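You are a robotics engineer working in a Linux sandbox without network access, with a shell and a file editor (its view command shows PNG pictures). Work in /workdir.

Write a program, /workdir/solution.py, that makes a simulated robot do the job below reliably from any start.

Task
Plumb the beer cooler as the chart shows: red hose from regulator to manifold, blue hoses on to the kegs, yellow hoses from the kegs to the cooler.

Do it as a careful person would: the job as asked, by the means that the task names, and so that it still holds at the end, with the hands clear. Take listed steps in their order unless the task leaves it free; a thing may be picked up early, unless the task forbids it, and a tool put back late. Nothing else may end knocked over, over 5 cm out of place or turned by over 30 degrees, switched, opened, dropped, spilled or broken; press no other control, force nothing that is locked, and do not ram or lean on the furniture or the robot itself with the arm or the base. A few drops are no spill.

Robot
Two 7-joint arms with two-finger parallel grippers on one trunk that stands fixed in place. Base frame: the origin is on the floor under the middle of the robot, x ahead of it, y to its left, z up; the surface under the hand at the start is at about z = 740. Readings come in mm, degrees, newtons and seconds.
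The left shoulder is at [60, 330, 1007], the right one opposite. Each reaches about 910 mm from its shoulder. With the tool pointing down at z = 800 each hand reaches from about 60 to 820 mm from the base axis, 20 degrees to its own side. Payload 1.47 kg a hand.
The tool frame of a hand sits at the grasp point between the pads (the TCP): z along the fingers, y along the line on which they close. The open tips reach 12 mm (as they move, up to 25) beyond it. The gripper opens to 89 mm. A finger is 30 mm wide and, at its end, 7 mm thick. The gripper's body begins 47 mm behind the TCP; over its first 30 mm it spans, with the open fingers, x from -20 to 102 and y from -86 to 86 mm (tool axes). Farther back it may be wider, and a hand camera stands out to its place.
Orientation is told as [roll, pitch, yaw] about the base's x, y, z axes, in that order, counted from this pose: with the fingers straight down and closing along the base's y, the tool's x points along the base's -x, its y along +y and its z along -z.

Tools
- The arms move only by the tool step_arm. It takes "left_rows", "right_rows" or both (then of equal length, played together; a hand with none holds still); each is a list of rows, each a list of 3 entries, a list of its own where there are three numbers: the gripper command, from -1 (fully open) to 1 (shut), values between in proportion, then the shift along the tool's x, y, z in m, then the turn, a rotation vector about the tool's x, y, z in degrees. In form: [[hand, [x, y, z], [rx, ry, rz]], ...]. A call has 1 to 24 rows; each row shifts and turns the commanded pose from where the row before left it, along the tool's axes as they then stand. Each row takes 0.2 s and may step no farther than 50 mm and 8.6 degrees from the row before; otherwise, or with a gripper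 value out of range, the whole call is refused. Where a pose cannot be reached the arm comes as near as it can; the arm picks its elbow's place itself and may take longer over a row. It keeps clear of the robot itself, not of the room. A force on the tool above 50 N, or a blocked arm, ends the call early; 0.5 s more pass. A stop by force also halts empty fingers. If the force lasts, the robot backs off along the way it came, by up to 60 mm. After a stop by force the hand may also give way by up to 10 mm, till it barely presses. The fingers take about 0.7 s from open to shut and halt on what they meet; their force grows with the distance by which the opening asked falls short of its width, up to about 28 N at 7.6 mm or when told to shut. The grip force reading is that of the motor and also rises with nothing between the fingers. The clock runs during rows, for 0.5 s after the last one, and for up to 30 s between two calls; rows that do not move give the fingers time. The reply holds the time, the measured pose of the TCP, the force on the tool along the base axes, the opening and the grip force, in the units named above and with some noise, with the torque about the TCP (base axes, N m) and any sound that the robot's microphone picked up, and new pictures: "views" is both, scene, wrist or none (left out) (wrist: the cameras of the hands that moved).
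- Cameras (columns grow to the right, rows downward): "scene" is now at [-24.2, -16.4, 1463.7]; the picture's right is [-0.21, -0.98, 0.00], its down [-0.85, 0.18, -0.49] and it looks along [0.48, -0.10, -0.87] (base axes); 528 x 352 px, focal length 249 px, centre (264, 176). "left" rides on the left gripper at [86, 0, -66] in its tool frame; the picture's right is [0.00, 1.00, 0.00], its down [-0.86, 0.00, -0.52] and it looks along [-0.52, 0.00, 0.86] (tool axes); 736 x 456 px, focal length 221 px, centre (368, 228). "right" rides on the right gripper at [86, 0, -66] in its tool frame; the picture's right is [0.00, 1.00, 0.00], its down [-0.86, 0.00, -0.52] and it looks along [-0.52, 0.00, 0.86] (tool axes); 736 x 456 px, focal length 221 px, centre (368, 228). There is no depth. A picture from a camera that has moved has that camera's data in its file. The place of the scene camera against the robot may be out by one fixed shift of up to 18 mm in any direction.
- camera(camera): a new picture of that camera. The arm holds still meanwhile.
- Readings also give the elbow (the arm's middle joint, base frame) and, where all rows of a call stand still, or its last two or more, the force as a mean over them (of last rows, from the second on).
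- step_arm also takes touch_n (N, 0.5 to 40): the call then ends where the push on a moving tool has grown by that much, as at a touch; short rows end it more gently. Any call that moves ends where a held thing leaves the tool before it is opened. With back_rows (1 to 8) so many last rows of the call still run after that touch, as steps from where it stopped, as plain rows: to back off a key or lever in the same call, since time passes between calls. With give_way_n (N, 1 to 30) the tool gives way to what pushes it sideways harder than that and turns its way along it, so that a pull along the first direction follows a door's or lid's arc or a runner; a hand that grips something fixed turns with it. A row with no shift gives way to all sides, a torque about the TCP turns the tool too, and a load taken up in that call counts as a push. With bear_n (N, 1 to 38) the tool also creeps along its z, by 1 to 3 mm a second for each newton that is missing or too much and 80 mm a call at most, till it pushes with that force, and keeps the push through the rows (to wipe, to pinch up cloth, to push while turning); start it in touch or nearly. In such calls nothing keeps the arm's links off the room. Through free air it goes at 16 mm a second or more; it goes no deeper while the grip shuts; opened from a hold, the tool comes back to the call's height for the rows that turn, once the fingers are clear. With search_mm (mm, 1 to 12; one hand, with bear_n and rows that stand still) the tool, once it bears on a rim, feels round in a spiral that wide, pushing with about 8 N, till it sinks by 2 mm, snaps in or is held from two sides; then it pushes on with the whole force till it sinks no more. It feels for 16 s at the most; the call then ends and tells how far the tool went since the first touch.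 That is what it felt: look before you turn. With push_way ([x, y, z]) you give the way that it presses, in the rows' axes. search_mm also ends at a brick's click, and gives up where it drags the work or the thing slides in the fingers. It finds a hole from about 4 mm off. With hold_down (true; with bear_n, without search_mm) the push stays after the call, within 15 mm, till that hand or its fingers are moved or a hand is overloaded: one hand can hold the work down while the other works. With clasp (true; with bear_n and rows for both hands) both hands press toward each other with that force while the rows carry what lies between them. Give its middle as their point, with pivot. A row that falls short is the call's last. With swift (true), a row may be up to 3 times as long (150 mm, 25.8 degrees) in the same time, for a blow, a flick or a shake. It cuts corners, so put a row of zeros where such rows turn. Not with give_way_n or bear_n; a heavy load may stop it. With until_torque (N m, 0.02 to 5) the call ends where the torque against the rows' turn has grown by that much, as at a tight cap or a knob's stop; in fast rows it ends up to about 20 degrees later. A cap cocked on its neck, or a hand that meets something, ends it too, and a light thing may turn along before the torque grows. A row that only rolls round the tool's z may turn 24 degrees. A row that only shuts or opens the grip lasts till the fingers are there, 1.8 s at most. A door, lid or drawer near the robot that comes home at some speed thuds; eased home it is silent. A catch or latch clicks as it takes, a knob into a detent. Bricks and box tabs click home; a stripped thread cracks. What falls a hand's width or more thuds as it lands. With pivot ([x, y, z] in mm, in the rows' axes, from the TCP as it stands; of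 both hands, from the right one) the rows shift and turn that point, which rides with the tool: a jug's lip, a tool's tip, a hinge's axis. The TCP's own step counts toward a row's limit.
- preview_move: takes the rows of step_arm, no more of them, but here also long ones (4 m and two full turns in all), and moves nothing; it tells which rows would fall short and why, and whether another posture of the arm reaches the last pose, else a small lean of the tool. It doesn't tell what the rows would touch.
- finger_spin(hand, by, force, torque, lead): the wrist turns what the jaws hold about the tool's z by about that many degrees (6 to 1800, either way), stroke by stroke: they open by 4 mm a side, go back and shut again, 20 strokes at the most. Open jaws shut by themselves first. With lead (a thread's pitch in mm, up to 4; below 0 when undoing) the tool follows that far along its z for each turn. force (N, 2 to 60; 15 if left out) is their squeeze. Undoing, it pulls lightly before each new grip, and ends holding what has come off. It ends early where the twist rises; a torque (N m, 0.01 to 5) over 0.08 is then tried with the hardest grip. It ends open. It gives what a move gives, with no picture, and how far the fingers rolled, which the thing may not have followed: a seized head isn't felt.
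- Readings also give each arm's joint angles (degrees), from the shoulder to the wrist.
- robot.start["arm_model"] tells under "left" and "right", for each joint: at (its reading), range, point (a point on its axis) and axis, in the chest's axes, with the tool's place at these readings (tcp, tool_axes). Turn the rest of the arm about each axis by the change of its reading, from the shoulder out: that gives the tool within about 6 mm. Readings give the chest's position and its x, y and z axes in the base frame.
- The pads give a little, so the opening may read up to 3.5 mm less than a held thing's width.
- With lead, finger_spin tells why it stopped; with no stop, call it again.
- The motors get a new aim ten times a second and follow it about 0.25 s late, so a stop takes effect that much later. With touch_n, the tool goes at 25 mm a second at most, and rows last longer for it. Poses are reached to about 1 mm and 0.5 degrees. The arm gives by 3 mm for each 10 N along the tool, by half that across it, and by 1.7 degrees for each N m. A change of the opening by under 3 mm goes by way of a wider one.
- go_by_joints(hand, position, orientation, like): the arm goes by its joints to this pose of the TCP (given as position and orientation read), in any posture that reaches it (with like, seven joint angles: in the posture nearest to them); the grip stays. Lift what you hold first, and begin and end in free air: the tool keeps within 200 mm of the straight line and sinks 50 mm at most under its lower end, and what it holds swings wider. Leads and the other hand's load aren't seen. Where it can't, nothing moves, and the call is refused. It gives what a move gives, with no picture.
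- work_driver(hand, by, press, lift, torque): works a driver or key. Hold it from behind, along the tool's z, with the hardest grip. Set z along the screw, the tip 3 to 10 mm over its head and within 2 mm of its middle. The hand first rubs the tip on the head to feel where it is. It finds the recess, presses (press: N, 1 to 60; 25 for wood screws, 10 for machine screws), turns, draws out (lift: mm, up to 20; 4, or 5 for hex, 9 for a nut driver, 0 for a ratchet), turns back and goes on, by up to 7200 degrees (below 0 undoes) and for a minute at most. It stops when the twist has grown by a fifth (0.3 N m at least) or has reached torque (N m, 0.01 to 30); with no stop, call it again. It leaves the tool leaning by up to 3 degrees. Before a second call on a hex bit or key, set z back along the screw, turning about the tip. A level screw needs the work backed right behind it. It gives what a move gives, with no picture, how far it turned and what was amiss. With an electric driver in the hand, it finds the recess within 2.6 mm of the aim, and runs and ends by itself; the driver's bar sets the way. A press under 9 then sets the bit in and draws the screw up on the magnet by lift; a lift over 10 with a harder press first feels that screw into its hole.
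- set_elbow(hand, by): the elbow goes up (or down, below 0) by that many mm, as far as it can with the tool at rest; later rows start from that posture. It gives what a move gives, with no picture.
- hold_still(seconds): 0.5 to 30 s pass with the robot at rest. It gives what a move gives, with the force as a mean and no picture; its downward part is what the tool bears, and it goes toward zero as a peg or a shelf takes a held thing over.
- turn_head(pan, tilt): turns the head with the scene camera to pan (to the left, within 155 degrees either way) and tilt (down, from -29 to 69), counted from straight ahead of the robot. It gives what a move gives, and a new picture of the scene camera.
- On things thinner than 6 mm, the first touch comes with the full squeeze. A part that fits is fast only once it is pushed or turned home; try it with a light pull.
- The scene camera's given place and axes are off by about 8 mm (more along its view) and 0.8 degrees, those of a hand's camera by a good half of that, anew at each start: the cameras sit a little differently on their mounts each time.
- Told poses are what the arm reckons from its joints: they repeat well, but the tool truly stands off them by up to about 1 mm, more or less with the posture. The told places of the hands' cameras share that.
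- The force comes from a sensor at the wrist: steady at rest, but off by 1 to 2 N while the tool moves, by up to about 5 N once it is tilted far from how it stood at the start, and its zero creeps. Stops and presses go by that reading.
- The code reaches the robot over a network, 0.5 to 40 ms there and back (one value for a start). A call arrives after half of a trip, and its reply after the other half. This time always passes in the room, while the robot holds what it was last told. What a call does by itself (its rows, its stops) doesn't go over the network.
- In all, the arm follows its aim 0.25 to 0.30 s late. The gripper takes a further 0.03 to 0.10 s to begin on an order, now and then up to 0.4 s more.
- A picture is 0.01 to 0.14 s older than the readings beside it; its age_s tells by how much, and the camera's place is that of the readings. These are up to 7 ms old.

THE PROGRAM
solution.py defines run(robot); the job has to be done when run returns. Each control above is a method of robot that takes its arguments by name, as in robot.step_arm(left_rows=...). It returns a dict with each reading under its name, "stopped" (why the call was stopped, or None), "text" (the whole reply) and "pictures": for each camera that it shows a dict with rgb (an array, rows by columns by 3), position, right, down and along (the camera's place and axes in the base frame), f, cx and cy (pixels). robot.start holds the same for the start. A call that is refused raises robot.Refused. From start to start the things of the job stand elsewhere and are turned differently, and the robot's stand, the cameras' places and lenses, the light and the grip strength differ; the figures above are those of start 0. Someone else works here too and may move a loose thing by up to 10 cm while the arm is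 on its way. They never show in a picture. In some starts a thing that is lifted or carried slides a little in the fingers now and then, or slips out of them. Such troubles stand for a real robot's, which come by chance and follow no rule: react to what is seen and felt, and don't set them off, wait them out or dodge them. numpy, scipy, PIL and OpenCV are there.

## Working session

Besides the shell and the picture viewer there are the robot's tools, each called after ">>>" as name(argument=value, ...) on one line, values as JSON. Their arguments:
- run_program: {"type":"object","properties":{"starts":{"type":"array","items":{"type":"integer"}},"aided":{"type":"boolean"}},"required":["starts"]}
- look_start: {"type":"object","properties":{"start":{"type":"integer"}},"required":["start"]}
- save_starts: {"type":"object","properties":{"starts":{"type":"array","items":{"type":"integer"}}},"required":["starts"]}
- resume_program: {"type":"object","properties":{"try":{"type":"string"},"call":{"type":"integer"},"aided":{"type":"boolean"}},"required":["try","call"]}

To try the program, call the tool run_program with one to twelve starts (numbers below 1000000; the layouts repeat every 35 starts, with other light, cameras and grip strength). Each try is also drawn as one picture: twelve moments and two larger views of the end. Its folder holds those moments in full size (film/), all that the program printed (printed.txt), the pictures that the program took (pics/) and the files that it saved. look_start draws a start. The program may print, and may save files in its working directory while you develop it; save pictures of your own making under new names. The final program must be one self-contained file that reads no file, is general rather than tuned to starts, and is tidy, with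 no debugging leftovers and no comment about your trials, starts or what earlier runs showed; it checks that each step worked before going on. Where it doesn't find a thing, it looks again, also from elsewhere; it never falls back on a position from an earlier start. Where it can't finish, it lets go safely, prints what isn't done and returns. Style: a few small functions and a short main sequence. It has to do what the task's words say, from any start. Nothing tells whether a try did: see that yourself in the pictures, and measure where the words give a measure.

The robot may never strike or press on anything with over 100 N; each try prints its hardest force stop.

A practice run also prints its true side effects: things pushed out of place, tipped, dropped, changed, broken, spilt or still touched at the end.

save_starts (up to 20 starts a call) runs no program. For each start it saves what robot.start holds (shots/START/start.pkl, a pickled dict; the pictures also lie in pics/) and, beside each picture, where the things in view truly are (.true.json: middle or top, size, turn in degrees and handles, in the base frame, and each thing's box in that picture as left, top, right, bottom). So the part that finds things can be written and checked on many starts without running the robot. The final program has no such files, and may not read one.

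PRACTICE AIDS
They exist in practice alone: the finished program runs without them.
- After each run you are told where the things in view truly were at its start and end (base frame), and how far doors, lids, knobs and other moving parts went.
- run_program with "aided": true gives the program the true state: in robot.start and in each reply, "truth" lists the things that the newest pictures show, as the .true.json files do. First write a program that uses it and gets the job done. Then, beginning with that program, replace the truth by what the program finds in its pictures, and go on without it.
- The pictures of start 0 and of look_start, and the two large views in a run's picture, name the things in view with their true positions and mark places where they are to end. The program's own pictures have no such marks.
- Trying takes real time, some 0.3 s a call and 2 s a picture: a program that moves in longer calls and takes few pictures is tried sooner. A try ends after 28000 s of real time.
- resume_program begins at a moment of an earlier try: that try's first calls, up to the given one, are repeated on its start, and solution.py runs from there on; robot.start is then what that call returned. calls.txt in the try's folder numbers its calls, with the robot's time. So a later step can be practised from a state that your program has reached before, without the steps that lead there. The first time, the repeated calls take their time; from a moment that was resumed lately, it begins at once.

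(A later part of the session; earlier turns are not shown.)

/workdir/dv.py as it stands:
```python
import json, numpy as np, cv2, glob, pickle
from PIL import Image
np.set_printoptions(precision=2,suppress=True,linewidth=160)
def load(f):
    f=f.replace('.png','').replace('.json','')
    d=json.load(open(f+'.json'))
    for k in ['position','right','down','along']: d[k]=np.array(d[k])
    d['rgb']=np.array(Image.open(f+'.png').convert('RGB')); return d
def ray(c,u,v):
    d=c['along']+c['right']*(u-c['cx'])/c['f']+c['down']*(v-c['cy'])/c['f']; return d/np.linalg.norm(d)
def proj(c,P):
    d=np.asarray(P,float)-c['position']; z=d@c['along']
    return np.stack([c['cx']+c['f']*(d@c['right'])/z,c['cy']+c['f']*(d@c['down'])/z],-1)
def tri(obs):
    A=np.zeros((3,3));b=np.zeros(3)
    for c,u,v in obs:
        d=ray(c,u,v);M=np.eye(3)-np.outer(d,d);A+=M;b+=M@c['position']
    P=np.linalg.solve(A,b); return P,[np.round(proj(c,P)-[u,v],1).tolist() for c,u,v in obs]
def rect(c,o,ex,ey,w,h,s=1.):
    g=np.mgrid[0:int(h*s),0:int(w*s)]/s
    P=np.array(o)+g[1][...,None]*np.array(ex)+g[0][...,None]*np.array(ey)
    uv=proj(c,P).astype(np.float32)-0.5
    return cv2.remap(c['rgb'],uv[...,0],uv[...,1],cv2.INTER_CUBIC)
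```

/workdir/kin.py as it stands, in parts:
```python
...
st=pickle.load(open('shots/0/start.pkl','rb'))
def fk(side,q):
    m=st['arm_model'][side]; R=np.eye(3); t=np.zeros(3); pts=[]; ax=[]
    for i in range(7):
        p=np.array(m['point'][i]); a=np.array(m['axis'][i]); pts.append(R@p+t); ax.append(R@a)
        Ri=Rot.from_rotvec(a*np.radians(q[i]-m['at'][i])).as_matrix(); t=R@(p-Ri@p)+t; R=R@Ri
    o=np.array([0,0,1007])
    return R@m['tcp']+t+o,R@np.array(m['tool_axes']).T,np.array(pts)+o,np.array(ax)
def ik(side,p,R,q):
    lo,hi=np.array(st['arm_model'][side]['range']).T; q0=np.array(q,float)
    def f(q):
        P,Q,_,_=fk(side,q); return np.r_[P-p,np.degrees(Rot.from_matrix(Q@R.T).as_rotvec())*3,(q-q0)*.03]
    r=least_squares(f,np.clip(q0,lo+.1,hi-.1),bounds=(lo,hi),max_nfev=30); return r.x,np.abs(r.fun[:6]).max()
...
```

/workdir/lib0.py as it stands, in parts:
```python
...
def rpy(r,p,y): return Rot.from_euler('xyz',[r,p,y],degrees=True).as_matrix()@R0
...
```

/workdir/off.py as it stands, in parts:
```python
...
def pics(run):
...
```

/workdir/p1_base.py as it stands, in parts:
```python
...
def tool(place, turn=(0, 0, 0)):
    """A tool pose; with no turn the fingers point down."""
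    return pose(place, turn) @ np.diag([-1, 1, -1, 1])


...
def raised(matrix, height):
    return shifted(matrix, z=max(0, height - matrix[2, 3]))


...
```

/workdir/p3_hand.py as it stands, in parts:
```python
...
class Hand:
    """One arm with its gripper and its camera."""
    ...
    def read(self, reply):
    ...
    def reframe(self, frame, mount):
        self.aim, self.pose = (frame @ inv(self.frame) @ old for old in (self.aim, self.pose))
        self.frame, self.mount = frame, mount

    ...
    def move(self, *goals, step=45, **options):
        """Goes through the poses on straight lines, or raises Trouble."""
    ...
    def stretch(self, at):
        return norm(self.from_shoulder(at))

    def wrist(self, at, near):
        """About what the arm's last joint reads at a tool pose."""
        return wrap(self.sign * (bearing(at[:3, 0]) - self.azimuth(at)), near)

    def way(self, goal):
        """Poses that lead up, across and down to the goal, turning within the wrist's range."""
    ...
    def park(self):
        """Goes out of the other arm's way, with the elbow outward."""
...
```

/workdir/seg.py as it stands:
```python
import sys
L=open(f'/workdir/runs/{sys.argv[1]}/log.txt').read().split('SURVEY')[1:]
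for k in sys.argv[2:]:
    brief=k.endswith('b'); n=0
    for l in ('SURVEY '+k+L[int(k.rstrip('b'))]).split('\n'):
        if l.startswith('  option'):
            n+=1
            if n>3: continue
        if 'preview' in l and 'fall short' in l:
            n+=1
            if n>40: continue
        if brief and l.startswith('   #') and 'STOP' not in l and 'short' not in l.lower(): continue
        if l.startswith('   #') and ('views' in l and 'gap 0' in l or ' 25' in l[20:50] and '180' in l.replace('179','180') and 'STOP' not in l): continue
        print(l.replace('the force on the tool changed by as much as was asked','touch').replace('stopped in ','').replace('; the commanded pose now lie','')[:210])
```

View /workdir/v/m.png

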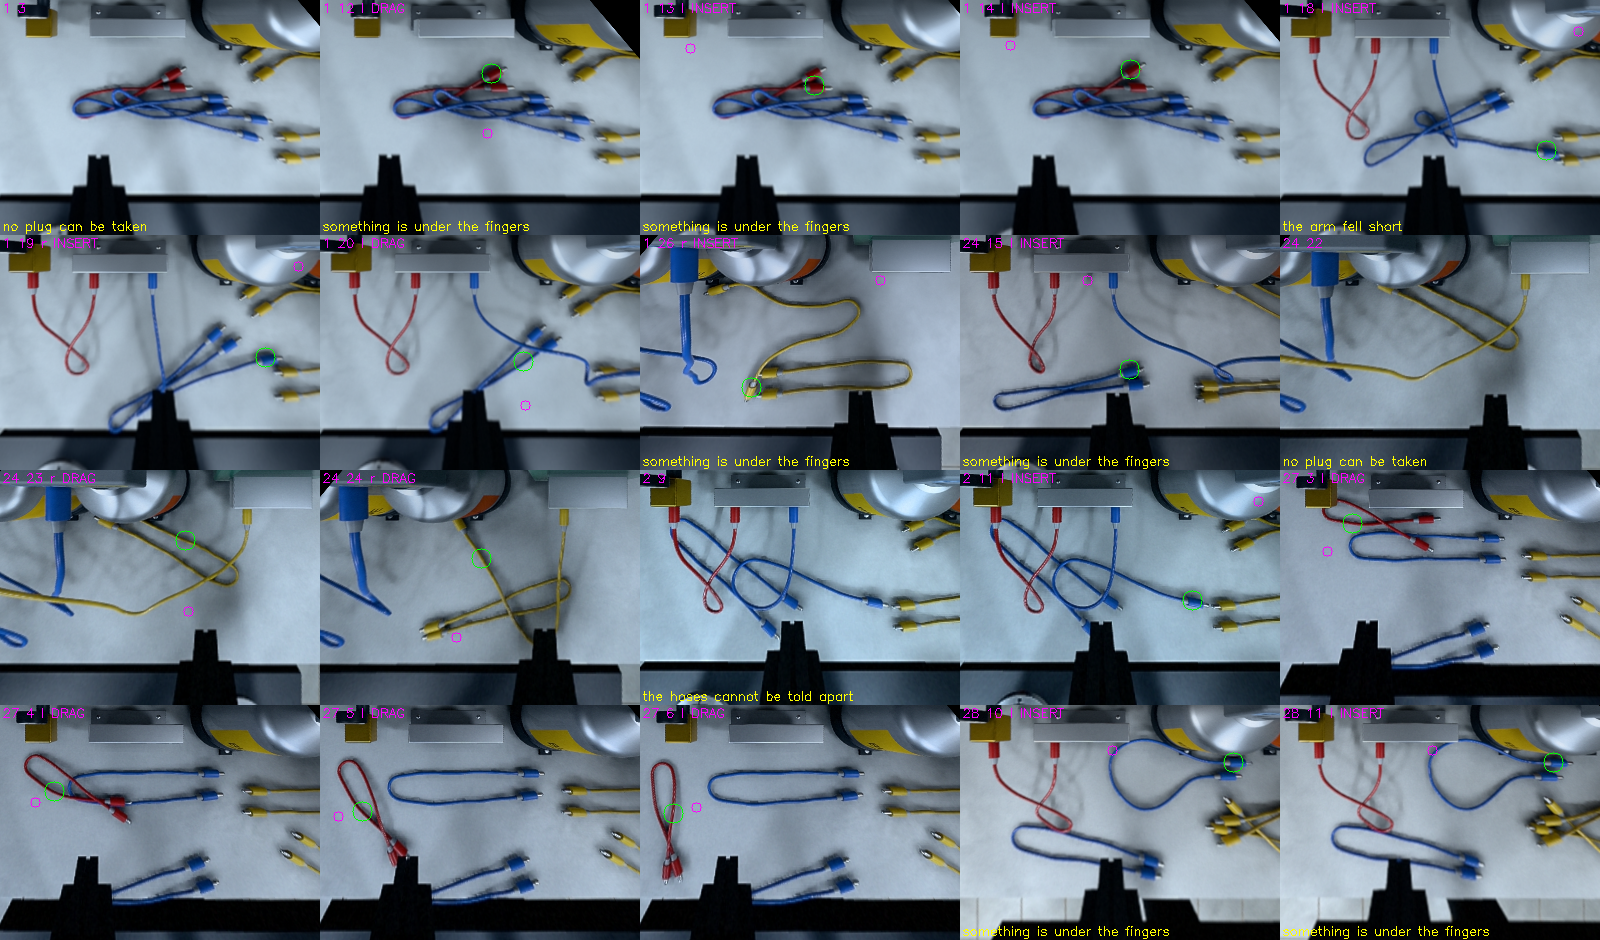

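```bash
cd /workdir && grep -A14 "V344 V346" runs/015_start1/log.txt | cut -c1-200 | tail -9; grep "R go_by\|R [0-9]" runs/015_start1/log.txt | awk -F'#' '$2+0<352' | tail -3 | cut -c1-150;  python3 seg.py 015_start28 10 11 12 | grep -v "option\|preview\| plug\|holds\|go_by" | cut -c1-150 | head -34; python3 seg.py 015_start34 11 12 | grep -v "option\|preview\| plug\|holds\|go_by" | cut -c1-150 | head -24; for d in runs/015* runs/011*; do grep -o "J \[-\?[0-9]*" $d/log.txt | tr -d 'J [' | awk '{a=$1<0?-$1:$1; if(a>165)n++} END{printf "%d ", n}'; done
```

```text
   #351 t727 L 1 <-69.9 -59.8 255.3|-0.2 0.2 179.9> F [0.0, -1.7, 0.6] gap 0.0 J [85, -44, 38]
   #352 t731 L 15 <-209.4 479.9 288.0|0.2 0.0 179.9> F [-0.3, -1.7, 0.7] gap 0.0 J [48, -43, 19]
   #353 t732 L go_by_joints <-208.4 480.0 290.4|0.2 0.0 179.9> F [-0.4, -1.6, 0.5] gap 0.0 J [52, -42, 22]
   #354 preview left every row is in reach
plan cpu 1.7
== left blue keg 2 GAZ INSERT <-230.9 -82.4 11.5|-0.0 -1.2 -97.3> 16.00 <-7.0 0.0 18.5|0.0 0.0 180.0> 28 0 uncurled True <7.0 -146.0 206.5|0.0 0.0 180.0>
   #355 t736 L 18 <-227.8 -58.7 96.9|0.2 0.8 82.7> F [-0.3, -1.6, 0.8] gap 0.0 J [170, -108, -17]
   #356 t737 L 1 views <-227.7 -58.5 96.9|0.1 0.9 82.7> F [-0.3, -1.5, 0.8] gap 0.0 J [170, -108, -17]
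close [0.08] [0.06] moved <0.7 0.9 -0.0|0.0 -0.1 1.7>
   #55 t104 R 1 <-70.4 -79.8 255.7|-0.1 0.0 180.0> F [-0.3, 0.2, 0.0] gap 0.0 J [94, -56, 41]
   #56 t107 R 12 <-210.0 -480.3 290.2|-0.1 0.0 179.9> F [-0.2, 0.1, 0.1] gap 0.0 J [48, -42, 19]
   #57 t108 R go_by_joints <-210.2 -480.3 290.2|-0.1 0.0 179.9> F [-0.6, -0.2, 0.2] gap 0.0 J [52, -42, 22]
SURVEY 10 blue [V220 V222 V224 V226]
 costs {(0, 1):50 (0, 2):60 (0, 3):60 (1, 2):51 (1, 3):51 (2, 3):6} [[0 1] [2 3]]
plan cpu 2.3
== left blue manifold GAZ 2 INSERT <-44.4 -97.5 8.0|0.0 0.0 -91.0> 16.00 <-7.0 0.0 18.5|0.0 0.0 180.0> 22 0 uncurled False <-21.0 145.0 68.5|0.0 0.0 1
   #228 t485 L 17 <-43.8 -76.1 96.5|0.1 0.0 88.9> F [0.4, 0.2, 1.2] gap 0.0 J [63, -36, -71]
close [0.07] [0.06] moved <-1.5 0.7 -0.0|0.0 -0.2 -0.1>
   #230 t488 L 2 touch_n <-43.8 -88.7 52.4|0.1 0.0 88.9> F [0.1, 0.5, 1.0] gap 0.0 J [62, -33, -71]
   #231 t489 L 1 <-43.8 -88.5 52.4|0.1 0.5 88.9> F [0.1, 0.6, 1.2] gap 22.1 J [61, -33, -71]
   #232 t491 L 6 touch_n <-43.2 -88.9 33.1|0.1 0.5 88.9> F [0.1, 0.9, 1.8] gap 22.1 J [61, -31, -71] STOP row 6 (left hand): touch; the commanded pose
   #233 t492 L 1 <-43.3 -88.8 33.1|0.1 0.5 88.9> F [0.3, 1.1, 1.1] gap 28.1 J [61, -31, -71]
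   #234 t495 L 12 touch_n <-43.8 -88.4 93.4|0.1 0.5 88.9> F [0.0, 0.6, 0.8] gap 28.1 J [61, -33, -69]
   #235 t496 L 4 <-44.3 -89.6 254.9|-0.3 0.3 88.9> F [0.2, 0.0, 1.4] gap 28.1 J [61, -37, -65]
!! TROUBLE blue something is under the fingers
   #236 t497 L 1 <-44.2 -89.8 254.4|-0.2 0.3 88.9> F [0.0, 0.2, 1.1] gap 28.1 J [61, -37, -65]
   #237 t501 L 15 <-311.0 430.5 290.7|-0.1 0.0 179.9> F [0.3, 0.3, 1.2] gap 28.1 J [29, -38, 4]

SURVEY 11 blue [V240 V242 V244 V246]
 costs {(0, 1):52 (0, 2):50 (0, 3):51 (1, 2):60 (1, 3):60 (2, 3):6} [[0 1] [2 3]]
plan cpu 2.4
== left blue manifold GAZ 2 INSERT <-44.5 -97.3 8.0|0.0 0.0 -90.9> 16.00 <-7.0 0.0 18.5|0.0 0.0 180.0> 22 0 uncurled True <-21.0 145.0 68.5|0.0 0.0 18
   #248 t527 L 17 <-44.6 -75.8 96.4|0.2 0.1 88.9> F [-0.1, 0.6, 1.0] gap 0.0 J [170, -111, -25]
close [0.07] [0.06] moved <-1.4 0.9 -0.0|-0.0 -0.3 0.0>
   #250 t530 L 2 touch_n <-43.9 -89.1 52.6|0.1 0.1 88.9> F [0.1, 0.1, 0.9] gap 0.0 J [173, -114, -23]
   #251 t531 L 1 <-44.1 -89.1 52.5|0.1 0.6 88.9> F [0.7, 0.4, 1.2] gap 22.1 J [172, -114, -23]
   #252 t533 L 6 touch_n <-43.0 -89.3 32.2|0.1 0.6 88.9> F [0.5, 1.1, 2.8] gap 22.1 J [173, -115, -23] STOP row 6 (left hand): touch; the commanded po
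   #253 t534 L 1 <-43.2 -89.4 32.5|0.2 0.6 88.9> F [0.4, 0.2, 2.3] gap 28.1 J [173, -115, -23]
   #254 t537 L 12 touch_n <-43.3 -88.1 92.1|0.1 0.2 89.3> F [0.2, 0.5, 1.1] gap 28.1 J [172, -111, -24]
   #255 t538 L 4 <-43.5 -89.0 255.0|0.1 0.5 89.2> F [0.4, 0.0, 1.1] gap 28.1 J [175, -101, -29]
!! TROUBLE blue something is under the fingers
   #256 t539 L 1 <-43.6 -89.1 254.9|0.1 0.4 89.2> F [0.1, 0.2, 1.0] gap 28.1 J [175, -101, -29]
   #257 t543 L 15 <-310.3 429.8 289.9|0.1 0.0 180.0> F [0.0, 0.1, 1.3] gap 28.1 J [51, -42, 21]

SURVEY 12 blue [V260 V262 V264 V266]
 costs {(0, 1):52 (0, 2):60 (0, 3):60 (1, 2):50 (1, 3):51 (2, 3):5} [[0 1] [2 3]]
SURVEY 11 blue [V257 V259 V261 V263]
 MISSED [-335.85, 90.88, -1.94]
 MISSED [-25.81, -45.03, 9.06]
 costs {(0, 1):55 (0, 2):52 (1, 2):14 (2, 3):45 (1, 3):45 (0, 3):45} [[0 3] [1 2]]
plan cpu 2.0
== left blue keg 2 GAZ DRAG <-104.8 51.2 3.0|0.0 0.0 -35.3> 6.00 <0.0 0.0 22.0|0.0 0.0 180.0> 20 5 uncurled True <-174.3 4.7 55.0|0.0 0.0 81.1>
   #265 t580 L 10 <-117.0 60.6 94.2|0.3 0.0 144.5> F [0.1, 0.3, 0.6] gap 0.0 J [81, -42, -8]
close 0.71 moved <0.0 0.0 0.0|0.0 0.0 4.0>
   #267 t583 L 2 touch_n <-105.8 51.2 53.4|0.2 0.1 148.5> F [-1.1, 1.0, 0.4] gap 0.0 J [78, -39, -9] STOP row 2 (left hand): touch; the commanded pose
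   #268 t584 L 1 <-105.8 51.2 53.5|0.2 0.1 148.5> F [0.1, 0.3, 0.3] gap 20.1 J [78, -39, -9]
   #269 t587 L 12 touch_n <-105.2 51.4 113.5|0.2 0.2 148.5> F [0.1, 0.1, 0.6] gap 20.1 J [81, -43, -4]
   #270 t589 L 4 <-105.9 49.8 253.9|0.1 -0.1 148.5> F [0.2, 0.3, 0.4] gap 20.1 J [83, -45, 4]
!! TROUBLE blue row 2 (left hand): touchs on the row's line, as far along as the tool got
   #271 t590 L 1 <-105.6 49.7 255.2|0.1 -0.1 148.5> F [0.1, 0.3, 0.4] gap 20.1 J [83, -45, 4]
   #272 t594 L 14 <-259.8 529.1 291.3|-0.2 0.1 179.9> F [0.1, 0.2, 0.4] gap 20.1 J [41, -41, 14]

SURVEY 12 blue [V275 V277 V279 V281]
 MISSED [-335.85, 90.88, -1.94]
 MISSED [-25.81, -45.03, 9.06]
 costs {(0, 1):51 (0, 2):52 (1, 2):13 (2, 3):45 (1, 3):45 (0, 3):45} [[0 3] [1 2]]
plan cpu 2.1
== left blue keg 2 GAZ DRAG <-104.1 51.3 6.1|0.0 0.0 -35.7> 6.00 <0.0 0.0 18.9|0.0 0.0 180.0> 20 5 uncurled True <-139.4 26.3 55.0|0.0 0.0 108.5>
   #283 t616 L 10 <-116.3 59.8 95.5|0.0 -0.3 144.3> F [-0.1, 0.3, 0.7] gap 0.0 J [81, -42, -8]
close 0.67 moved <0.0 -0.5 0.0|0.0 0.0 4.0>
7 0 0 0 0 0 35 8 10 5 0 0 8 0 
```

```bash
cd /workdir && cat und.py | head -30; OMP_NUM_THREADS=1 python3 und.py 015 'under the fingers'; OMP_NUM_THREADS=1 python3 - <<'E'
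from off import *
exec(open('p3_hand.py').read()+open('p4_act.py').read())
def note(*a):pass
class R:
    start=pickle.load(open('shots/0/start.pkl','rb'))
    def preview_move(s,**k): return {'text':''}
P=pics('015_start1'); h=Hand(R(),'right'); h.aim=tool((290,-480,1030),(0,0,180)); h.last_joint=22; h.reframe(P[344]['frame'],np.eye(4))
g=tool((-230,-75,30),(0,0,83)); w=22
for p in h.way(g)+[tool((-115,-146,240),(0,0,180))]:
    w=h.wrist(p,w); print(w,h.stretch(p))
E
grep -A9 "V344 V346" runs/015_start1/log.txt | cut -c1-200 | tail -4
```

```text
from off import *
ims=[]
for d in sorted(glob.glob(f'/workdir/runs/{sys.argv[1]}*')):
    run=d.split('/')[-1]; P=pics(run); last=None
    for k,t in enumerate(open(d+'/log.txt').read().split('SURVEY')[1:]):
        if sys.argv[2] in t:
            L=t.split('\n'); i=next(i for i,l in enumerate(L) if l.startswith('=='))
            opt=[l for l in L[:i] if 'option' in l][-1]; st=[l for l in L[i:] if 'STOP' in l][:1]
            print(run[9:],k,opt[9:],*[re.search(r'<.*\]',l.split(' gap')[0])[0] for l in st],*[l.split('moved')[1] for l in L if l.startswith('close')])
            n=int(re.search(r'#(\d+)',[l for l in L[i:] if 'views' in l][0])[1]); im=np.array(Image.open(P[n]['file']).convert('RGB'))[110:330,258:478].copy()
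            cv2.putText(im,f'{run[9:]} {k}',(2,14),0,.5,(255,0,255),1); ims.append(im)
mont(ims,'v/m.png',6)
1 12 <-75.0 114.1 30.9|-14.0 2.9 -62.7> 22 -5.99 20.00 0.20 <-71.0 114.4 35.2|-13.9 2.8 -62.2> F [0.3, -1.0, 0.0]  <1.0 1.9 -0.0|-0.0 -0.0 0.4>
1 13 <-102.8 118.8 29.7|-0.0 27.7 92.9> 22 -5.81 6.59 -3.83 <-101.9 123.4 38.4|0.5 27.3 94.1> F [0.0, -0.7, 1.2]  <-1.1 1.2 -0.0|0.0 0.2 1.3>
1 26 <-232.1 -85.6 28.9|0.0 9.6 154.3> 22 2.01 14.02 6.01 <-232.6 -83.6 33.8|0.1 9.9 154.8> F [-0.4, 1.0, 1.9]  <0.1 -0.7 0.0|0.0 0.0 0.4>
19 17 <-328.7 -102.8 26.5|0.0 0.0 -38.2> 22 -0.54 20.00 8.58  <-0.4 -0.1 -0.0|0.0 -0.1 1.2>
19 19 <-226.9 -253.5 25.0|0.0 0.0 102.8> 20 5.83 20.00 1.62 <-227.3 -253.6 31.6|0.0 -0.1 107.0> F [0.2, 0.5, 4.3]  <0.0 1.0 0.0|0.0 0.0 4.0>
19 23 <-172.2 -118.8 28.8|0.0 -15.0 96.5> 28 0.36 4.24 1.84 <-171.0 -120.0 32.9|0.2 -14.9 96.2> F [-0.4, -1.3, 4.6]  <-2.5 -1.7 0.0|0.0 -0.1 -1.5>
24 15 <-202.3 119.2 28.3|0.0 6.0 107.1> 22 0.10 20.00 9.23 <-201.3 117.2 32.7|-0.1 6.3 106.4> F [-0.7, -0.9, 3.7]  <1.3 -0.6 -0.0|0.0 -0.0 -0.4>
28 10 <-44.3 -90.5 26.5|0.0 0.0 89.0> 22 -0.40 20.00 4.72 <-43.2 -88.9 33.1|0.1 0.5 88.9> F [0.1, 0.9, 1.8]  <-1.5 0.7 -0.0|0.0 -0.2 -0.1>
28 11 <-44.3 -90.3 26.5|0.0 0.0 89.1> 22 -0.27 20.00 5.86 <-43.0 -89.3 32.2|0.1 0.6 88.9> F [0.5, 1.1, 2.8]  <-1.4 0.9 -0.0|-0.0 -0.3 0.0>
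28 31 <-214.4 -66.7 26.5|0.0 0.0 70.8> 22 -5.89 13.14 2.00  <1.2 -0.9 -0.0|0.0 0.1 -2.5>
34 12 <-104.1 51.3 25.0|0.0 0.0 144.3> 20 16.98 20.00 4.62 <-104.9 50.7 50.6|-0.2 1.0 148.0> F [-2.1, 1.3, 1.6]  <0.0 -0.5 0.0|0.0 0.0 4.0>
34 13 <-61.3 22.8 26.9|0.0 0.0 -36.1> 20 20.00 20.00 5.12 <-61.1 22.9 53.8|0.8 -0.4 -36.2> F [-1.4, -0.5, -0.3]  <0.0 -0.5 0.0|0.0 0.0 0.0>
-33.111341960372016 274.59060435491966
-212.50536840764667 330.1025441975506
-212.50536840764667 330.10254419755057
-330.52373798164854 373.317221064116
   #351 t727 L 1 <-69.9 -59.8 255.3|-0.2 0.2 179.9> F [0.0, -1.7, 0.6] gap 0.0 J [85, -44, 38]
   #352 t731 L 15 <-209.4 479.9 288.0|0.2 0.0 179.9> F [-0.3, -1.7, 0.7] gap 0.0 J [48, -43, 19]
   #353 t732 L go_by_joints <-208.4 480.0 290.4|0.2 0.0 179.9> F [-0.4, -1.6, 0.5] gap 0.0 J [52, -42, 22]
   #354 preview left every row is in reach
```

View /workdir/v/m.png

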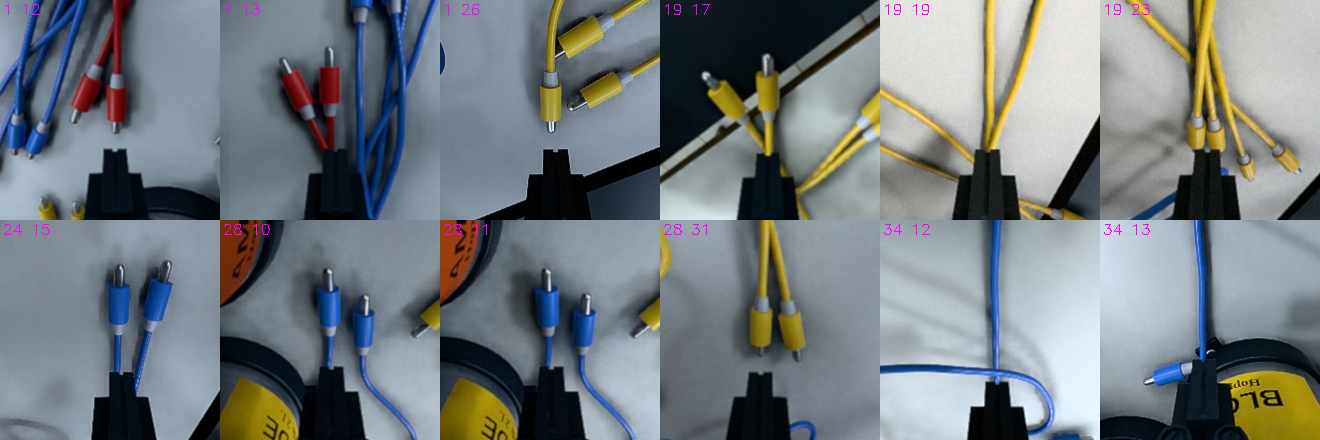

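```bash
cd /workdir && cat > t_j1.py <<'E'
import re,glob,numpy as np,sys
rows=[]
for d in sum([sorted(glob.glob(f'runs/{p}*')) for p in sys.argv[1:]],[]):
    T=open(d+'/log.txt').read(); rig=[float(x) for x in re.search(r'rig <(\S+) (\S+)',T).groups()]; prev={}
    for k,t in enumerate(T.split('SURVEY')[1:]):
        for l in t.split('\n'):
            m=re.match(r'   #(\d+) t\d+ ([LR]) (\S+) .*?<(\S+) (\S+) (\S+)\|(\S+) (\S+) (\S+)>.* J \[(\S+), (\S+), (\S+)\]',l)
            if not m: continue
            s=1 if m[2]=='L' else -1; x,y,z,yaw=float(m[4])+rig[0]-60,s*(float(m[5])+rig[1])-330,float(m[6]),s*float(m[9])
            cur=(int(np.hypot(x,y)),int(np.degrees(np.arctan2(y,x))),int(z),int(yaw),int(m[10]),int(m[11]),int(m[12]))
            p=prev.get(s)
            if p and abs(cur[4])>150 and abs(p[4])<=150: print(d[5:],k,m[1],m[2],p,'->',cur)
            prev[s]=cur
E
python3 t_j1.py 011 015; python3 -c "
import pickle;s=pickle.load(open('/workdir/shots/0/start.pkl','rb'));m=s['arm_model']
for side in ('left','right'):
  print(side,m[side].keys()); 
  for j in m[side].get('joints',[]): print(j)
"; cat kin.py | head -30
```

```text
011_start0 1 73 L (425, -34, 95, 111, 137, -102, -16) -> (436, -35, 51, 123, 154, -119, 3)
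011_start0 5 169 L (443, -42, 102, -41, 138, -96, -172) -> (479, -48, 102, -49, 154, -106, -151)
011_start0 26 629 L (273, 33, 290, -179, 52, -42, 22) -> (524, -58, 94, 81, 174, -112, -12)
011_start12 6 176 L (264, -30, 26, 76, 101, -87, -19) -> (550, -43, 241, 179, 164, -97, 70)
011_start12 11 286 R (333, -34, 26, 80, 119, -82, -72) -> (333, -34, 87, 80, 156, -118, -87)
011_start19 0 56 L (428, -27, 54, 136, 139, -119, 1) -> (435, -27, 28, 136, 154, -135, 10)
011_start4 1 87 L (399, -30, 255, 180, 93, -48, 65) -> (542, -30, 254, -179, 153, -109, 48)
011_start4 5 173 L (401, -30, 255, -179, 93, -48, 66) -> (544, -30, 254, -179, 154, -108, 49)
011_start4 7 211 L (411, -33, 255, 180, 96, -49, 66) -> (554, -32, 255, 180, 159, -112, 50)
011_start4 11 283 L (275, 33, 289, -179, 52, -42, 22) -> (540, -30, 255, -179, 152, -106, 50)
011_start4 22 517 R (406, -11, 25, 101, 110, -98, -18) -> (563, -27, 241, -180, 153, -106, 50)
015_start1 14 268 L (424, -30, 52, 122, 146, -117, -3) -> (424, -30, 26, 122, 151, -124, 1)
015_start1 18 355 L (275, 33, 290, 179, 52, -42, 22) -> (441, -61, 96, 82, 170, -108, -17)
015_start10 0 82 R (410, -32, 254, 179, 96, -49, 66) -> (554, -31, 255, -179, 159, -112, 50)
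015_start10 2 104 L (403, -31, 255, -180, 94, -48, 66) -> (546, -30, 255, -179, 155, -109, 50)
015_start10 3 115 L (402, -31, 254, 179, 94, -48, 65) -> (546, -30, 254, -179, 155, -109, 50)
015_start10 4 141 L (402, -31, 254, -180, 94, -48, 66) -> (546, -30, 255, 179, 155, -109, 49)
015_start10 5 166 L (403, -31, 255, -180, 94, -48, 66) -> (546, -30, 254, -179, 155, -109, 50)
015_start19 4 140 L (427, -27, 53, 136, 139, -118, 1) -> (433, -27, 29, 136, 153, -134, 9)
015_start19 17 431 L (274, 33, 290, -180, 52, -42, 22) -> (441, -71, 260, 0, 162, -72, -76)
015_start2 11 256 L (411, -52, 96, 77, 145, -91, -16) -> (419, -53, 51, 78, 157, -104, -11)
015_start27 16 387 R (488, -30, 255, -180, 104, -78, 22) -> (343, -48, 96, -108, 161, -101, 75)
015_start28 0 82 R (430, -36, 254, -180, 100, -51, 67) -> (572, -34, 255, -179, 167, -116, 53)
015_start28 1 93 R (428, -36, 255, 179, 99, -51, 67) -> (571, -34, 254, -179, 169, -119, 52)
015_start28 10 245 L (402, -30, 254, 180, 93, -48, 66) -> (545, -30, 255, -179, 154, -109, 50)
015_start28 11 265 L (405, -31, 254, 179, 94, -48, 66) -> (548, -30, 254, 179, 156, -110, 50)
015_start28 16 384 R (413, -33, 255, 179, 96, -49, 66) -> (557, -32, 255, 179, 161, -114, 50)
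015_start28 17 407 R (414, -33, 254, 179, 96, -49, 66) -> (556, -32, 254, -180, 161, -113, 51)
015_start28 18 434 R (413, -33, 254, 179, 96, -49, 66) -> (556, -32, 255, 179, 161, -113, 51)
015_start28 21 463 R (406, -32, 51, 121, 147, -117, -7) -> (406, -32, 25, 121, 153, -124, -1)
015_start28 23 508 L (274, 33, 290, 180, 52, -42, 22) -> (553, -46, 96, 74, 169, -106, -24)
015_start28 23 531 R (413, -33, 254, -179, 95, -48, 66) -> (557, -32, 254, 179, 162, -115, 50)
015_start28 24 542 R (414, -33, 254, -179, 97, -49, 67) -> (557, -32, 255, 179, 161, -113, 51)
015_start28 25 553 R (417, -34, 254, -180, 97, -49, 67) -> (560, -32, 254, 179, 163, -114, 51)
015_start28 26 564 R (399, -30, 255, 179, 93, -48, 65) -> (542, -29, 254, 179, 154, -110, 48)
015_start28 30 608 R (414, -33, 254, -179, 96, -49, 66) -> (556, -32, 255, -179, 161, -113, 51)
015_start34 9 211 R (494, -26, 28, 110, 143, -109, 12) -> (526, -44, 207, 29, 156, -86, -68)
015_start34 13 308 R (530, -33, 98, 36, 149, -91, -67) -> (524, -35, 54, 36, 151, -95, -65)
015_start34 13 311 R (524, -35, 53, 36, 150, -95, -64) -> (524, -35, 54, 36, 151, -95, -64)
015_start34 13 313 R (524, -35, 114, 36, 150, -90, -66) -> (525, -35, 255, 36, 152, -78, -70)
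015_start34 14 331 R (523, -35, 95, 37, 150, -91, -65) -> (518, -37, 50, 36, 152, -96, -62)
left dict_keys(['at', 'range', 'point', 'axis', 'slides', 'tcp', 'tool_axes'])
right dict_keys(['at', 'range', 'point', 'axis', 'slides', 'tcp', 'tool_axes'])
from dv import *
from lib0 import rpy
from scipy.spatial.transform import Rotation as Rot
from scipy.optimize import least_squares
st=pickle.load(open('shots/0/start.pkl','rb'))
def fk(side,q):
    m=st['arm_model'][side]; R=np.eye(3); t=np.zeros(3); pts=[]; ax=[]
    for i in range(7):
        p=np.array(m['point'][i]); a=np.array(m['axis'][i]); pts.append(R@p+t); ax.append(R@a)
        Ri=Rot.from_rotvec(a*np.radians(q[i]-m['at'][i])).as_matrix(); t=R@(p-Ri@p)+t; R=R@Ri
    o=np.array([0,0,1007])
    return R@m['tcp']+t+o,R@np.array(m['tool_axes']).T,np.array(pts)+o,np.array(ax)
def ik(side,p,R,q):
    lo,hi=np.array(st['arm_model'][side]['range']).T; q0=np.array(q,float)
    def f(q):
        P,Q,_,_=fk(side,q); return np.r_[P-p,np.degrees(Rot.from_matrix(Q@R.T).as_rotvec())*3,(q-q0)*.03]
    r=least_squares(f,np.clip(q0,lo+.1,hi-.1),bounds=(lo,hi),max_nfev=30); return r.x,np.abs(r.fun[:6]).max()
if __name__=='__main__':
  for pitch in (0,-15):
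    for x in (220,350,480,580):
        row=[]
        for y in (-130,0,130,260,400):
            q,e=ik('left',[x,y,770],rpy(0,pitch,0),[70,-30,-45,135,-25,65,-135])
            for yaw in range(0,-181,-10):
                q2,e=ik('left',[x,y,770],rpy(0,pitch,yaw),q)
                if e>1 or np.abs(q2-q).max()>40: break
                q=q2
            row.append((yaw+10,fk('left',q)[2][3].round().astype(int).tolist()))
        print(pitch,x,row)
```

```bash
cd /workdir && OMP_NUM_THREADS=1 python3 - <<'E'
from kin import *
for side,s in (('left',1),('right',-1)):
  print(st['arm_model'][side]['range'])
  for q0 in ([52,-79,-42,136,-46,112,22],[10,-50,-15,136,-15,100,22],[-18,-45,0,136,0,100,22]):
    q,e=ik(side,[290,480*s,1030],rpy(0,0,180),q0); print(q.round(),round(e,1),fk(side,q)[2][3].round())
E
cat p1_base.py p2_vision.py p3_hand.py > solution.py; cat >> solution.py <<'E'

def run(robot):
    h=Hand(robot,'left'); r=Hand(robot,'right'); r.park(); out=open('log.txt','w'); last={}
    rd=h.read
    def read(x): last.update(x); rd(x)
    h.read=read
    for like in ([52,-79,-42,136,-46,112,22],[10,-50,-15,136,-15,100,0],[-18,-45,0,136,0,100,-20]):
        print(like,file=out)
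        for seq in ([(530,310,995,0,180),(405,360,995,15,180),(405,120,995,15,180),(540,50,995,0,180)],
                    [(270,-55,840,0,83),(270,-75,790,0,83),(385,-146,980,0,180),(440,-146,980,0,180)],
                    [(400,110,840,0,122),(400,110,790,0,122),(480,350,930,0,180),(520,350,850,0,180)],
                    [(500,110,840,0,111),(500,110,790,0,111),(480,0,960,0,30),(520,-50,980,0,0)],
                    [(300,150,840,0,-100),(300,150,790,0,-100),(480,0,960,0,180),(560,-20,980,0,180)]):
            try:
                h.park(); h.read(robot.go_by_joints(hand='left',position=[290,480,1030],orientation=[0,0,180],like=like)); row=[]
                for i,(x,y,z,p,w) in enumerate(seq):
                    (h.move if i else h.move)(*([tool((x,y,1000),(0,p,w))] if not i else []),tool((x,y,z),(0,p,w))); j=np.array(last['left_joint angles']).astype(int); row.append(j[[0,1,2,6]].tolist())
                h.move(raised(h.aim,1030))
            except Exception as e: row.append(str(e)[:60]); h.move(raised(h.aim,1030))
            print('  ',*row,file=out,flush=True)
E
```

```text
[[-175.0, 175.0], [-116.0, 118.0], [-175.0, 175.0], [-3.0, 181.0], [-175.0, 175.0], [-95.0, 178.0], [-175.0, 175.0]]
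[ 53. -78. -43. 136. -45. 111.  23.] 0.0 [ -79.  575. 1104.]
[ 16. -52. -33. 140. -26.  87.  -4.] 0.0 [-128.  415. 1222.]
[ -9. -43. -17. 141. -12.  81. -20.] 0.0 [-105.  320. 1254.]
[[-175.0, 175.0], [-116.0, 118.0], [-175.0, 175.0], [-3.0, 181.0], [-175.0, 175.0], [-95.0, 178.0], [-175.0, 175.0]]
[ 53. -78. -43. 136. -45. 111.  23.] 0.0 [ -79. -575. 1104.]
[ 16. -52. -33. 140. -26.  87.  -4.] 0.0 [-128. -415. 1222.]
[ -9. -43. -17. 141. -12.  81. -20.] 0.0 [-105. -320. 1254.]
```

>>> run_program(starts=[10], aided=true)

```text
start 10: the program crashed; ended at 43 s after 22 calls; force stops 0; side effects: none; picture: runs/016_start10/film.png
truly, at the start (base frame, mm): red hose middle [487.0, 248.0, 748.0]; red hose plug middle [533.0, 137.0, 755.0], turned -91.0 degrees; red hose plug middle [569.0, 162.0, 749.0], turned 172.0 degrees; blue hose middle [537.0, 201.0, 744.0]; blue hose plug middle [440.0, 75.0, 748.0], turned 29.0 degrees; blue hose plug middle [477.0, 54.0, 748.0], turned 0.0 degrees; blue hose middle [274.0, 246.0, 730.0]; blue hose plug middle [308.0, 90.0, 748.0], turned -160.0 degrees; blue hose plug middle [360.0, 118.0, 748.0], turned -150.0 degrees; yellow hose middle [527.0, -213.0, 745.0]; yellow hose plug middle [553.0, -81.0, 748.0], turned 119.0 degrees; yellow hose plug middle [593.0, -69.0, 748.0], turned 92.0 degrees; yellow hose middle [439.0, -238.0, 744.0]; yellow hose plug middle [441.0, -80.0, 748.0], turned 18.0 degrees; yellow hose plug middle [482.0, -86.0, 748.0], turned 109.0 degrees
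truly, at the end (base frame, mm): red hose middle [487.0, 248.0, 748.0]; red hose plug middle [533.0, 137.0, 755.0], turned -91.0 degrees; red hose plug middle [569.0, 162.0, 749.0], turned 172.0 degrees; blue hose middle [537.0, 201.0, 744.0]; blue hose plug middle [440.0, 75.0, 748.0], turned 29.0 degrees; blue hose plug middle [477.0, 54.0, 748.0], turned 0.0 degrees; blue hose middle [274.0, 246.0, 730.0]; blue hose plug middle [308.0, 90.0, 748.0], turned -160.0 degrees; blue hose plug middle [360.0, 118.0, 748.0], turned -150.0 degrees; yellow hose middle [527.0, -213.0, 745.0]; yellow hose plug middle [553.0, -81.0, 748.0], turned 119.0 degrees; yellow hose plug middle [593.0, -69.0, 748.0], turned 92.0 degrees; yellow hose middle [439.0, -238.0, 744.0]; yellow hose plug middle [441.0, -80.0, 748.0], turned 18.0 degrees; yellow hose plug middle [482.0, -86.0, 748.0], turned 109.0 degrees
Traceback (most recent call last):
  File "solution.py", line 632, in run
    (h.move if i else h.move)(*([tool((x,y,1000),(0,p,w))] if not i else []),tool((x,y,z),(0,p,w))); j=np.array(last['left_joint angles']).astype(int); row.append(j[[0,1,2,6]].tolist())
    ~~~~~~~~~~~~~~~~~~~~~~~~~^^^^^^^^^^^^^^^^^^^^^^^^^^^^^^^^^^^^^^^^^^^^^^^^^^^^^^^^^^^^^^^^^^^^^^
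  File "solution.py", line 557, in move
    raise Trouble(self.stopped or "the arm fell short")
<run_path>.Trouble: the arm fell short

During handling of the above exception, another exception occurred:

Traceback (most recent call last):
  File "solution.py", line 634, in run
    except Exception as e: row.append(str(e)[:60]); h.move(raised(h.aim,1030))
                                                    ~~~~~~^^^^^^^^^^^^^^^^^^^^
  File "solution.py", line 557, in move
    raise Trouble(self.stopped or "the arm fell short")
<run_path>.Trouble: the arm fell short
```

```bash
cd /workdir && cat runs/016_start10/log.txt
```

```text
[52, -79, -42, 136, -46, 112, 22]
   [103, -46, -77, 36] [65, -68, -49, 40] [94, -36, -49, 66] [157, -32, -110, 50]
```

```bash
cd /workdir && wc -l p1_base.py p2_vision.py p3_hand.py p4_act.py dev.py && cat build.sh && cat p1_base.py
```

```text
  150 p1_base.py
  360 p2_vision.py
  105 p3_hand.py
  506 p4_act.py
   71 dev.py
 1192 total
#!/bin/sh
cat p1_base.py p2_vision.py p3_hand.py p4_act.py > solution.py
[ "$1" = final ] || cat dev.py >> solution.py
python3 -m py_compile solution.py
python3 lint.py
"""Plumbs the beer cooler: finds each hose with the hand cameras and pushes its plugs home.

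Lengths are in mm and angles in degrees. Once the equipment has been found, all poses are in
its frame: the origin is on the table before keg 1, x points into the sockets and z up.
"""
import itertools
from collections import defaultdict, namedtuple
from contextlib import suppress

import cv2
import numpy as np
from numpy.linalg import inv, norm
from scipy.optimize import least_squares
from scipy.spatial import cKDTree
from scipy.spatial.distance import cdist
from scipy.spatial.transform import Rotation

# The lines of the chart, in the order in which they and their ends are plugged.
CHART = {"red": [("regulator", "manifold CO2")],
         "blue": [("manifold GAZ 2", "keg 2 GAZ"), ("manifold GAZ 1", "keg 1 GAZ")],
         "yellow": [("cooler 1", "keg 1 BIERE"), ("cooler 2", "keg 2 BIERE")]}
PARTNER = {a: b for lines in CHART.values() for line in lines for a, b in (line, line[::-1])}
SOCKETS = {"regulator": (0, 350, 50), "manifold CO2": (0, 245, 50),
           "manifold GAZ 1": (0, 195, 50), "manifold GAZ 2": (0, 145, 50),
           "keg 1 GAZ": (28, 24, 188), "keg 1 BIERE": (28, -24, 188),
           "keg 2 GAZ": (28, -146, 188), "keg 2 BIERE": (28, -194, 188),
           "cooler 1": (0, -341, 50), "cooler 2": (0, -409, 50)}
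# Solids are boxes with rounded edges: low corner, high corner, radius added all round.
FIXTURES = {"regulator": ((0, 330, 30), (40, 370, 76), 0),
            "gauge": ((20, 330, 76), (36, 370, 120), 0),
            "bottle": ((70, 350, 50), (260, 350, 50), 32),
            "manifold": ((0, 122, 30), (30, 268, 76), 0),
            "manifold foot": ((4, 122, 0), (55, 268, 30), 0),
            "keg 1": ((54, 0, 0), (54, 0, 115), 64),
            "keg 2": ((54, -170, 0), (54, -170, 115), 64),
            "lug 1": ((-27, -10, 0), (-10, 10, 6), 0),
            "lug 2": ((-27, -180, 0), (-10, -160, 6), 0),
            "coupler 1": ((28, -46, 172), (72, 46, 214), 0),
            "coupler 2": ((28, -216, 172), (72, -124, 214), 0),
            "cooler block": ((0, -435, 30), (50, -315, 76), 0),
            "cooler": ((45, -465, 0), (230, -285, 225), 0),
            "chart": ((235, -240, 195), (260, 130, 480), 0)}
HOSE_LENGTH = {"red": 384, "blue": 528, "yellow": 528}
HOSE_RADIUS, BARREL_RADIUS = 3.0, 8.0
# Places along a plug's axis, counted from the middle of its coloured barrel.
TAIL, BARREL_BACK, BARREL_FRONT, TIP = -24.5, -14.0, 14.0, 28.5
FINGERTIP = 25.0
TABLE_HEIGHT, TABLE_EDGE = 740.0, -340.0
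SAFE_HEIGHT = 255.0
RANDOM = np.random.default_rng(0)


# ---------------------------------------------------------------- geometry

def pose(place=(0, 0, 0), turn=(0, 0, 0)):
    """A 4 x 4 pose from a place and [roll, pitch, yaw]."""
    matrix = np.eye(4)
    matrix[:3, :3] = Rotation.from_euler("xyz", turn, degrees=True).as_matrix()
    matrix[:3, 3] = place
    return matrix


def tool(place, turn=(0, 0, 0)):
    """A tool pose; with no turn the fingers point down."""
    return pose(place, turn) @ np.diag([-1, 1, -1, 1])


def shifted(matrix, x=0, y=0, z=0):
    return pose((x, y, z)) @ matrix


def raised(matrix, height):
    return shifted(matrix, z=max(0, height - matrix[2, 3]))


def place_of(matrix):
    return matrix[:3, 3]


def apart(a, b):
    return norm(place_of(a) - place_of(b))


def transform(matrix, points):
    return np.asarray(points) @ matrix[:3, :3].T + place_of(matrix)


def unit(vectors):
    return vectors / (norm(vectors, axis=-1, keepdims=True) + 1e-9)


def bearing(vector):
    return np.degrees(np.arctan2(vector[1], vector[0]))


def wrap(angle, middle=0):
    return (angle - middle + 180) % 360 - 180 + middle


def turn_between(a, b):
    """The rotation vector, in the axes of a, that turns a into b."""
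    return Rotation.from_matrix(a[:3, :3].T @ b[:3, :3]).as_rotvec(degrees=True)


def strides(a, b, step):
    """How many rows lead from a to b."""
    return int(max(apart(a, b) / step, norm(turn_between(a, b)) / 8)) + 1


def blend(a, b, share):
    matrix = pose(place_of(a) + share * (place_of(b) - place_of(a)))
    turn = Rotation.from_rotvec(share * turn_between(a, b), degrees=True)
    matrix[:3, :3] = a[:3, :3] @ turn.as_matrix()
    return matrix


def turned(matrix, turn, about):
    """The pose turned by [roll, pitch, yaw] about a point."""
    return pose(about, turn) @ pose(-np.asarray(about)) @ matrix


def spun(matrix, yaw):
    return turned(matrix, (0, 0, yaw), place_of(matrix))


def distance_to(solids, points):
    """Signed distance from each point to the nearest solid."""
    nearest = np.full(np.shape(points)[:-1], np.inf)
    for low, high, radius in solids:
        out = np.maximum(np.subtract(low, points), np.subtract(points, high))
        nearest = np.minimum(nearest, norm(out.clip(0), axis=-1) + out.max(-1).clip(None, 0) - radius)
    return nearest


def lattice(solid, count=2):
    """Points spread through a solid's box."""
    low, high, radius = solid
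    spans = np.linspace(np.subtract(low, radius), np.add(high, radius), count).T
    return np.array(list(itertools.product(*spans)))


def gripper_solids(gap):
    """The gripper in its tool frame: two fingertips, then fingers, links, body, wrist, camera."""
    half = gap / 2
    parts = [((-15, half, 6), (15, half + 7, FINGERTIP)), ((-16, half, -22), (16, half + 13, 6)),
             ((-16, half, -36), (16, half + 26, -14)), ((-16, 8, -47), (16, half + 49, -32))]
    pairs = [((x0, min(s * y0, s * y1), z0), (x1, max(s * y0, s * y1), z1), 0)
             for (x0, y0, z0), (x1, y1, z1) in parts for s in (1, -1)]
    return pairs + [((-25, -54, -250), (25, 54, -47), 0), ((-40, -44, -250), (40, 44, -110), 0),
                    ((25, -14, -250), (66, 14, -80), 0), ((66, -14, -250), (102, 14, -50), 0)]
```

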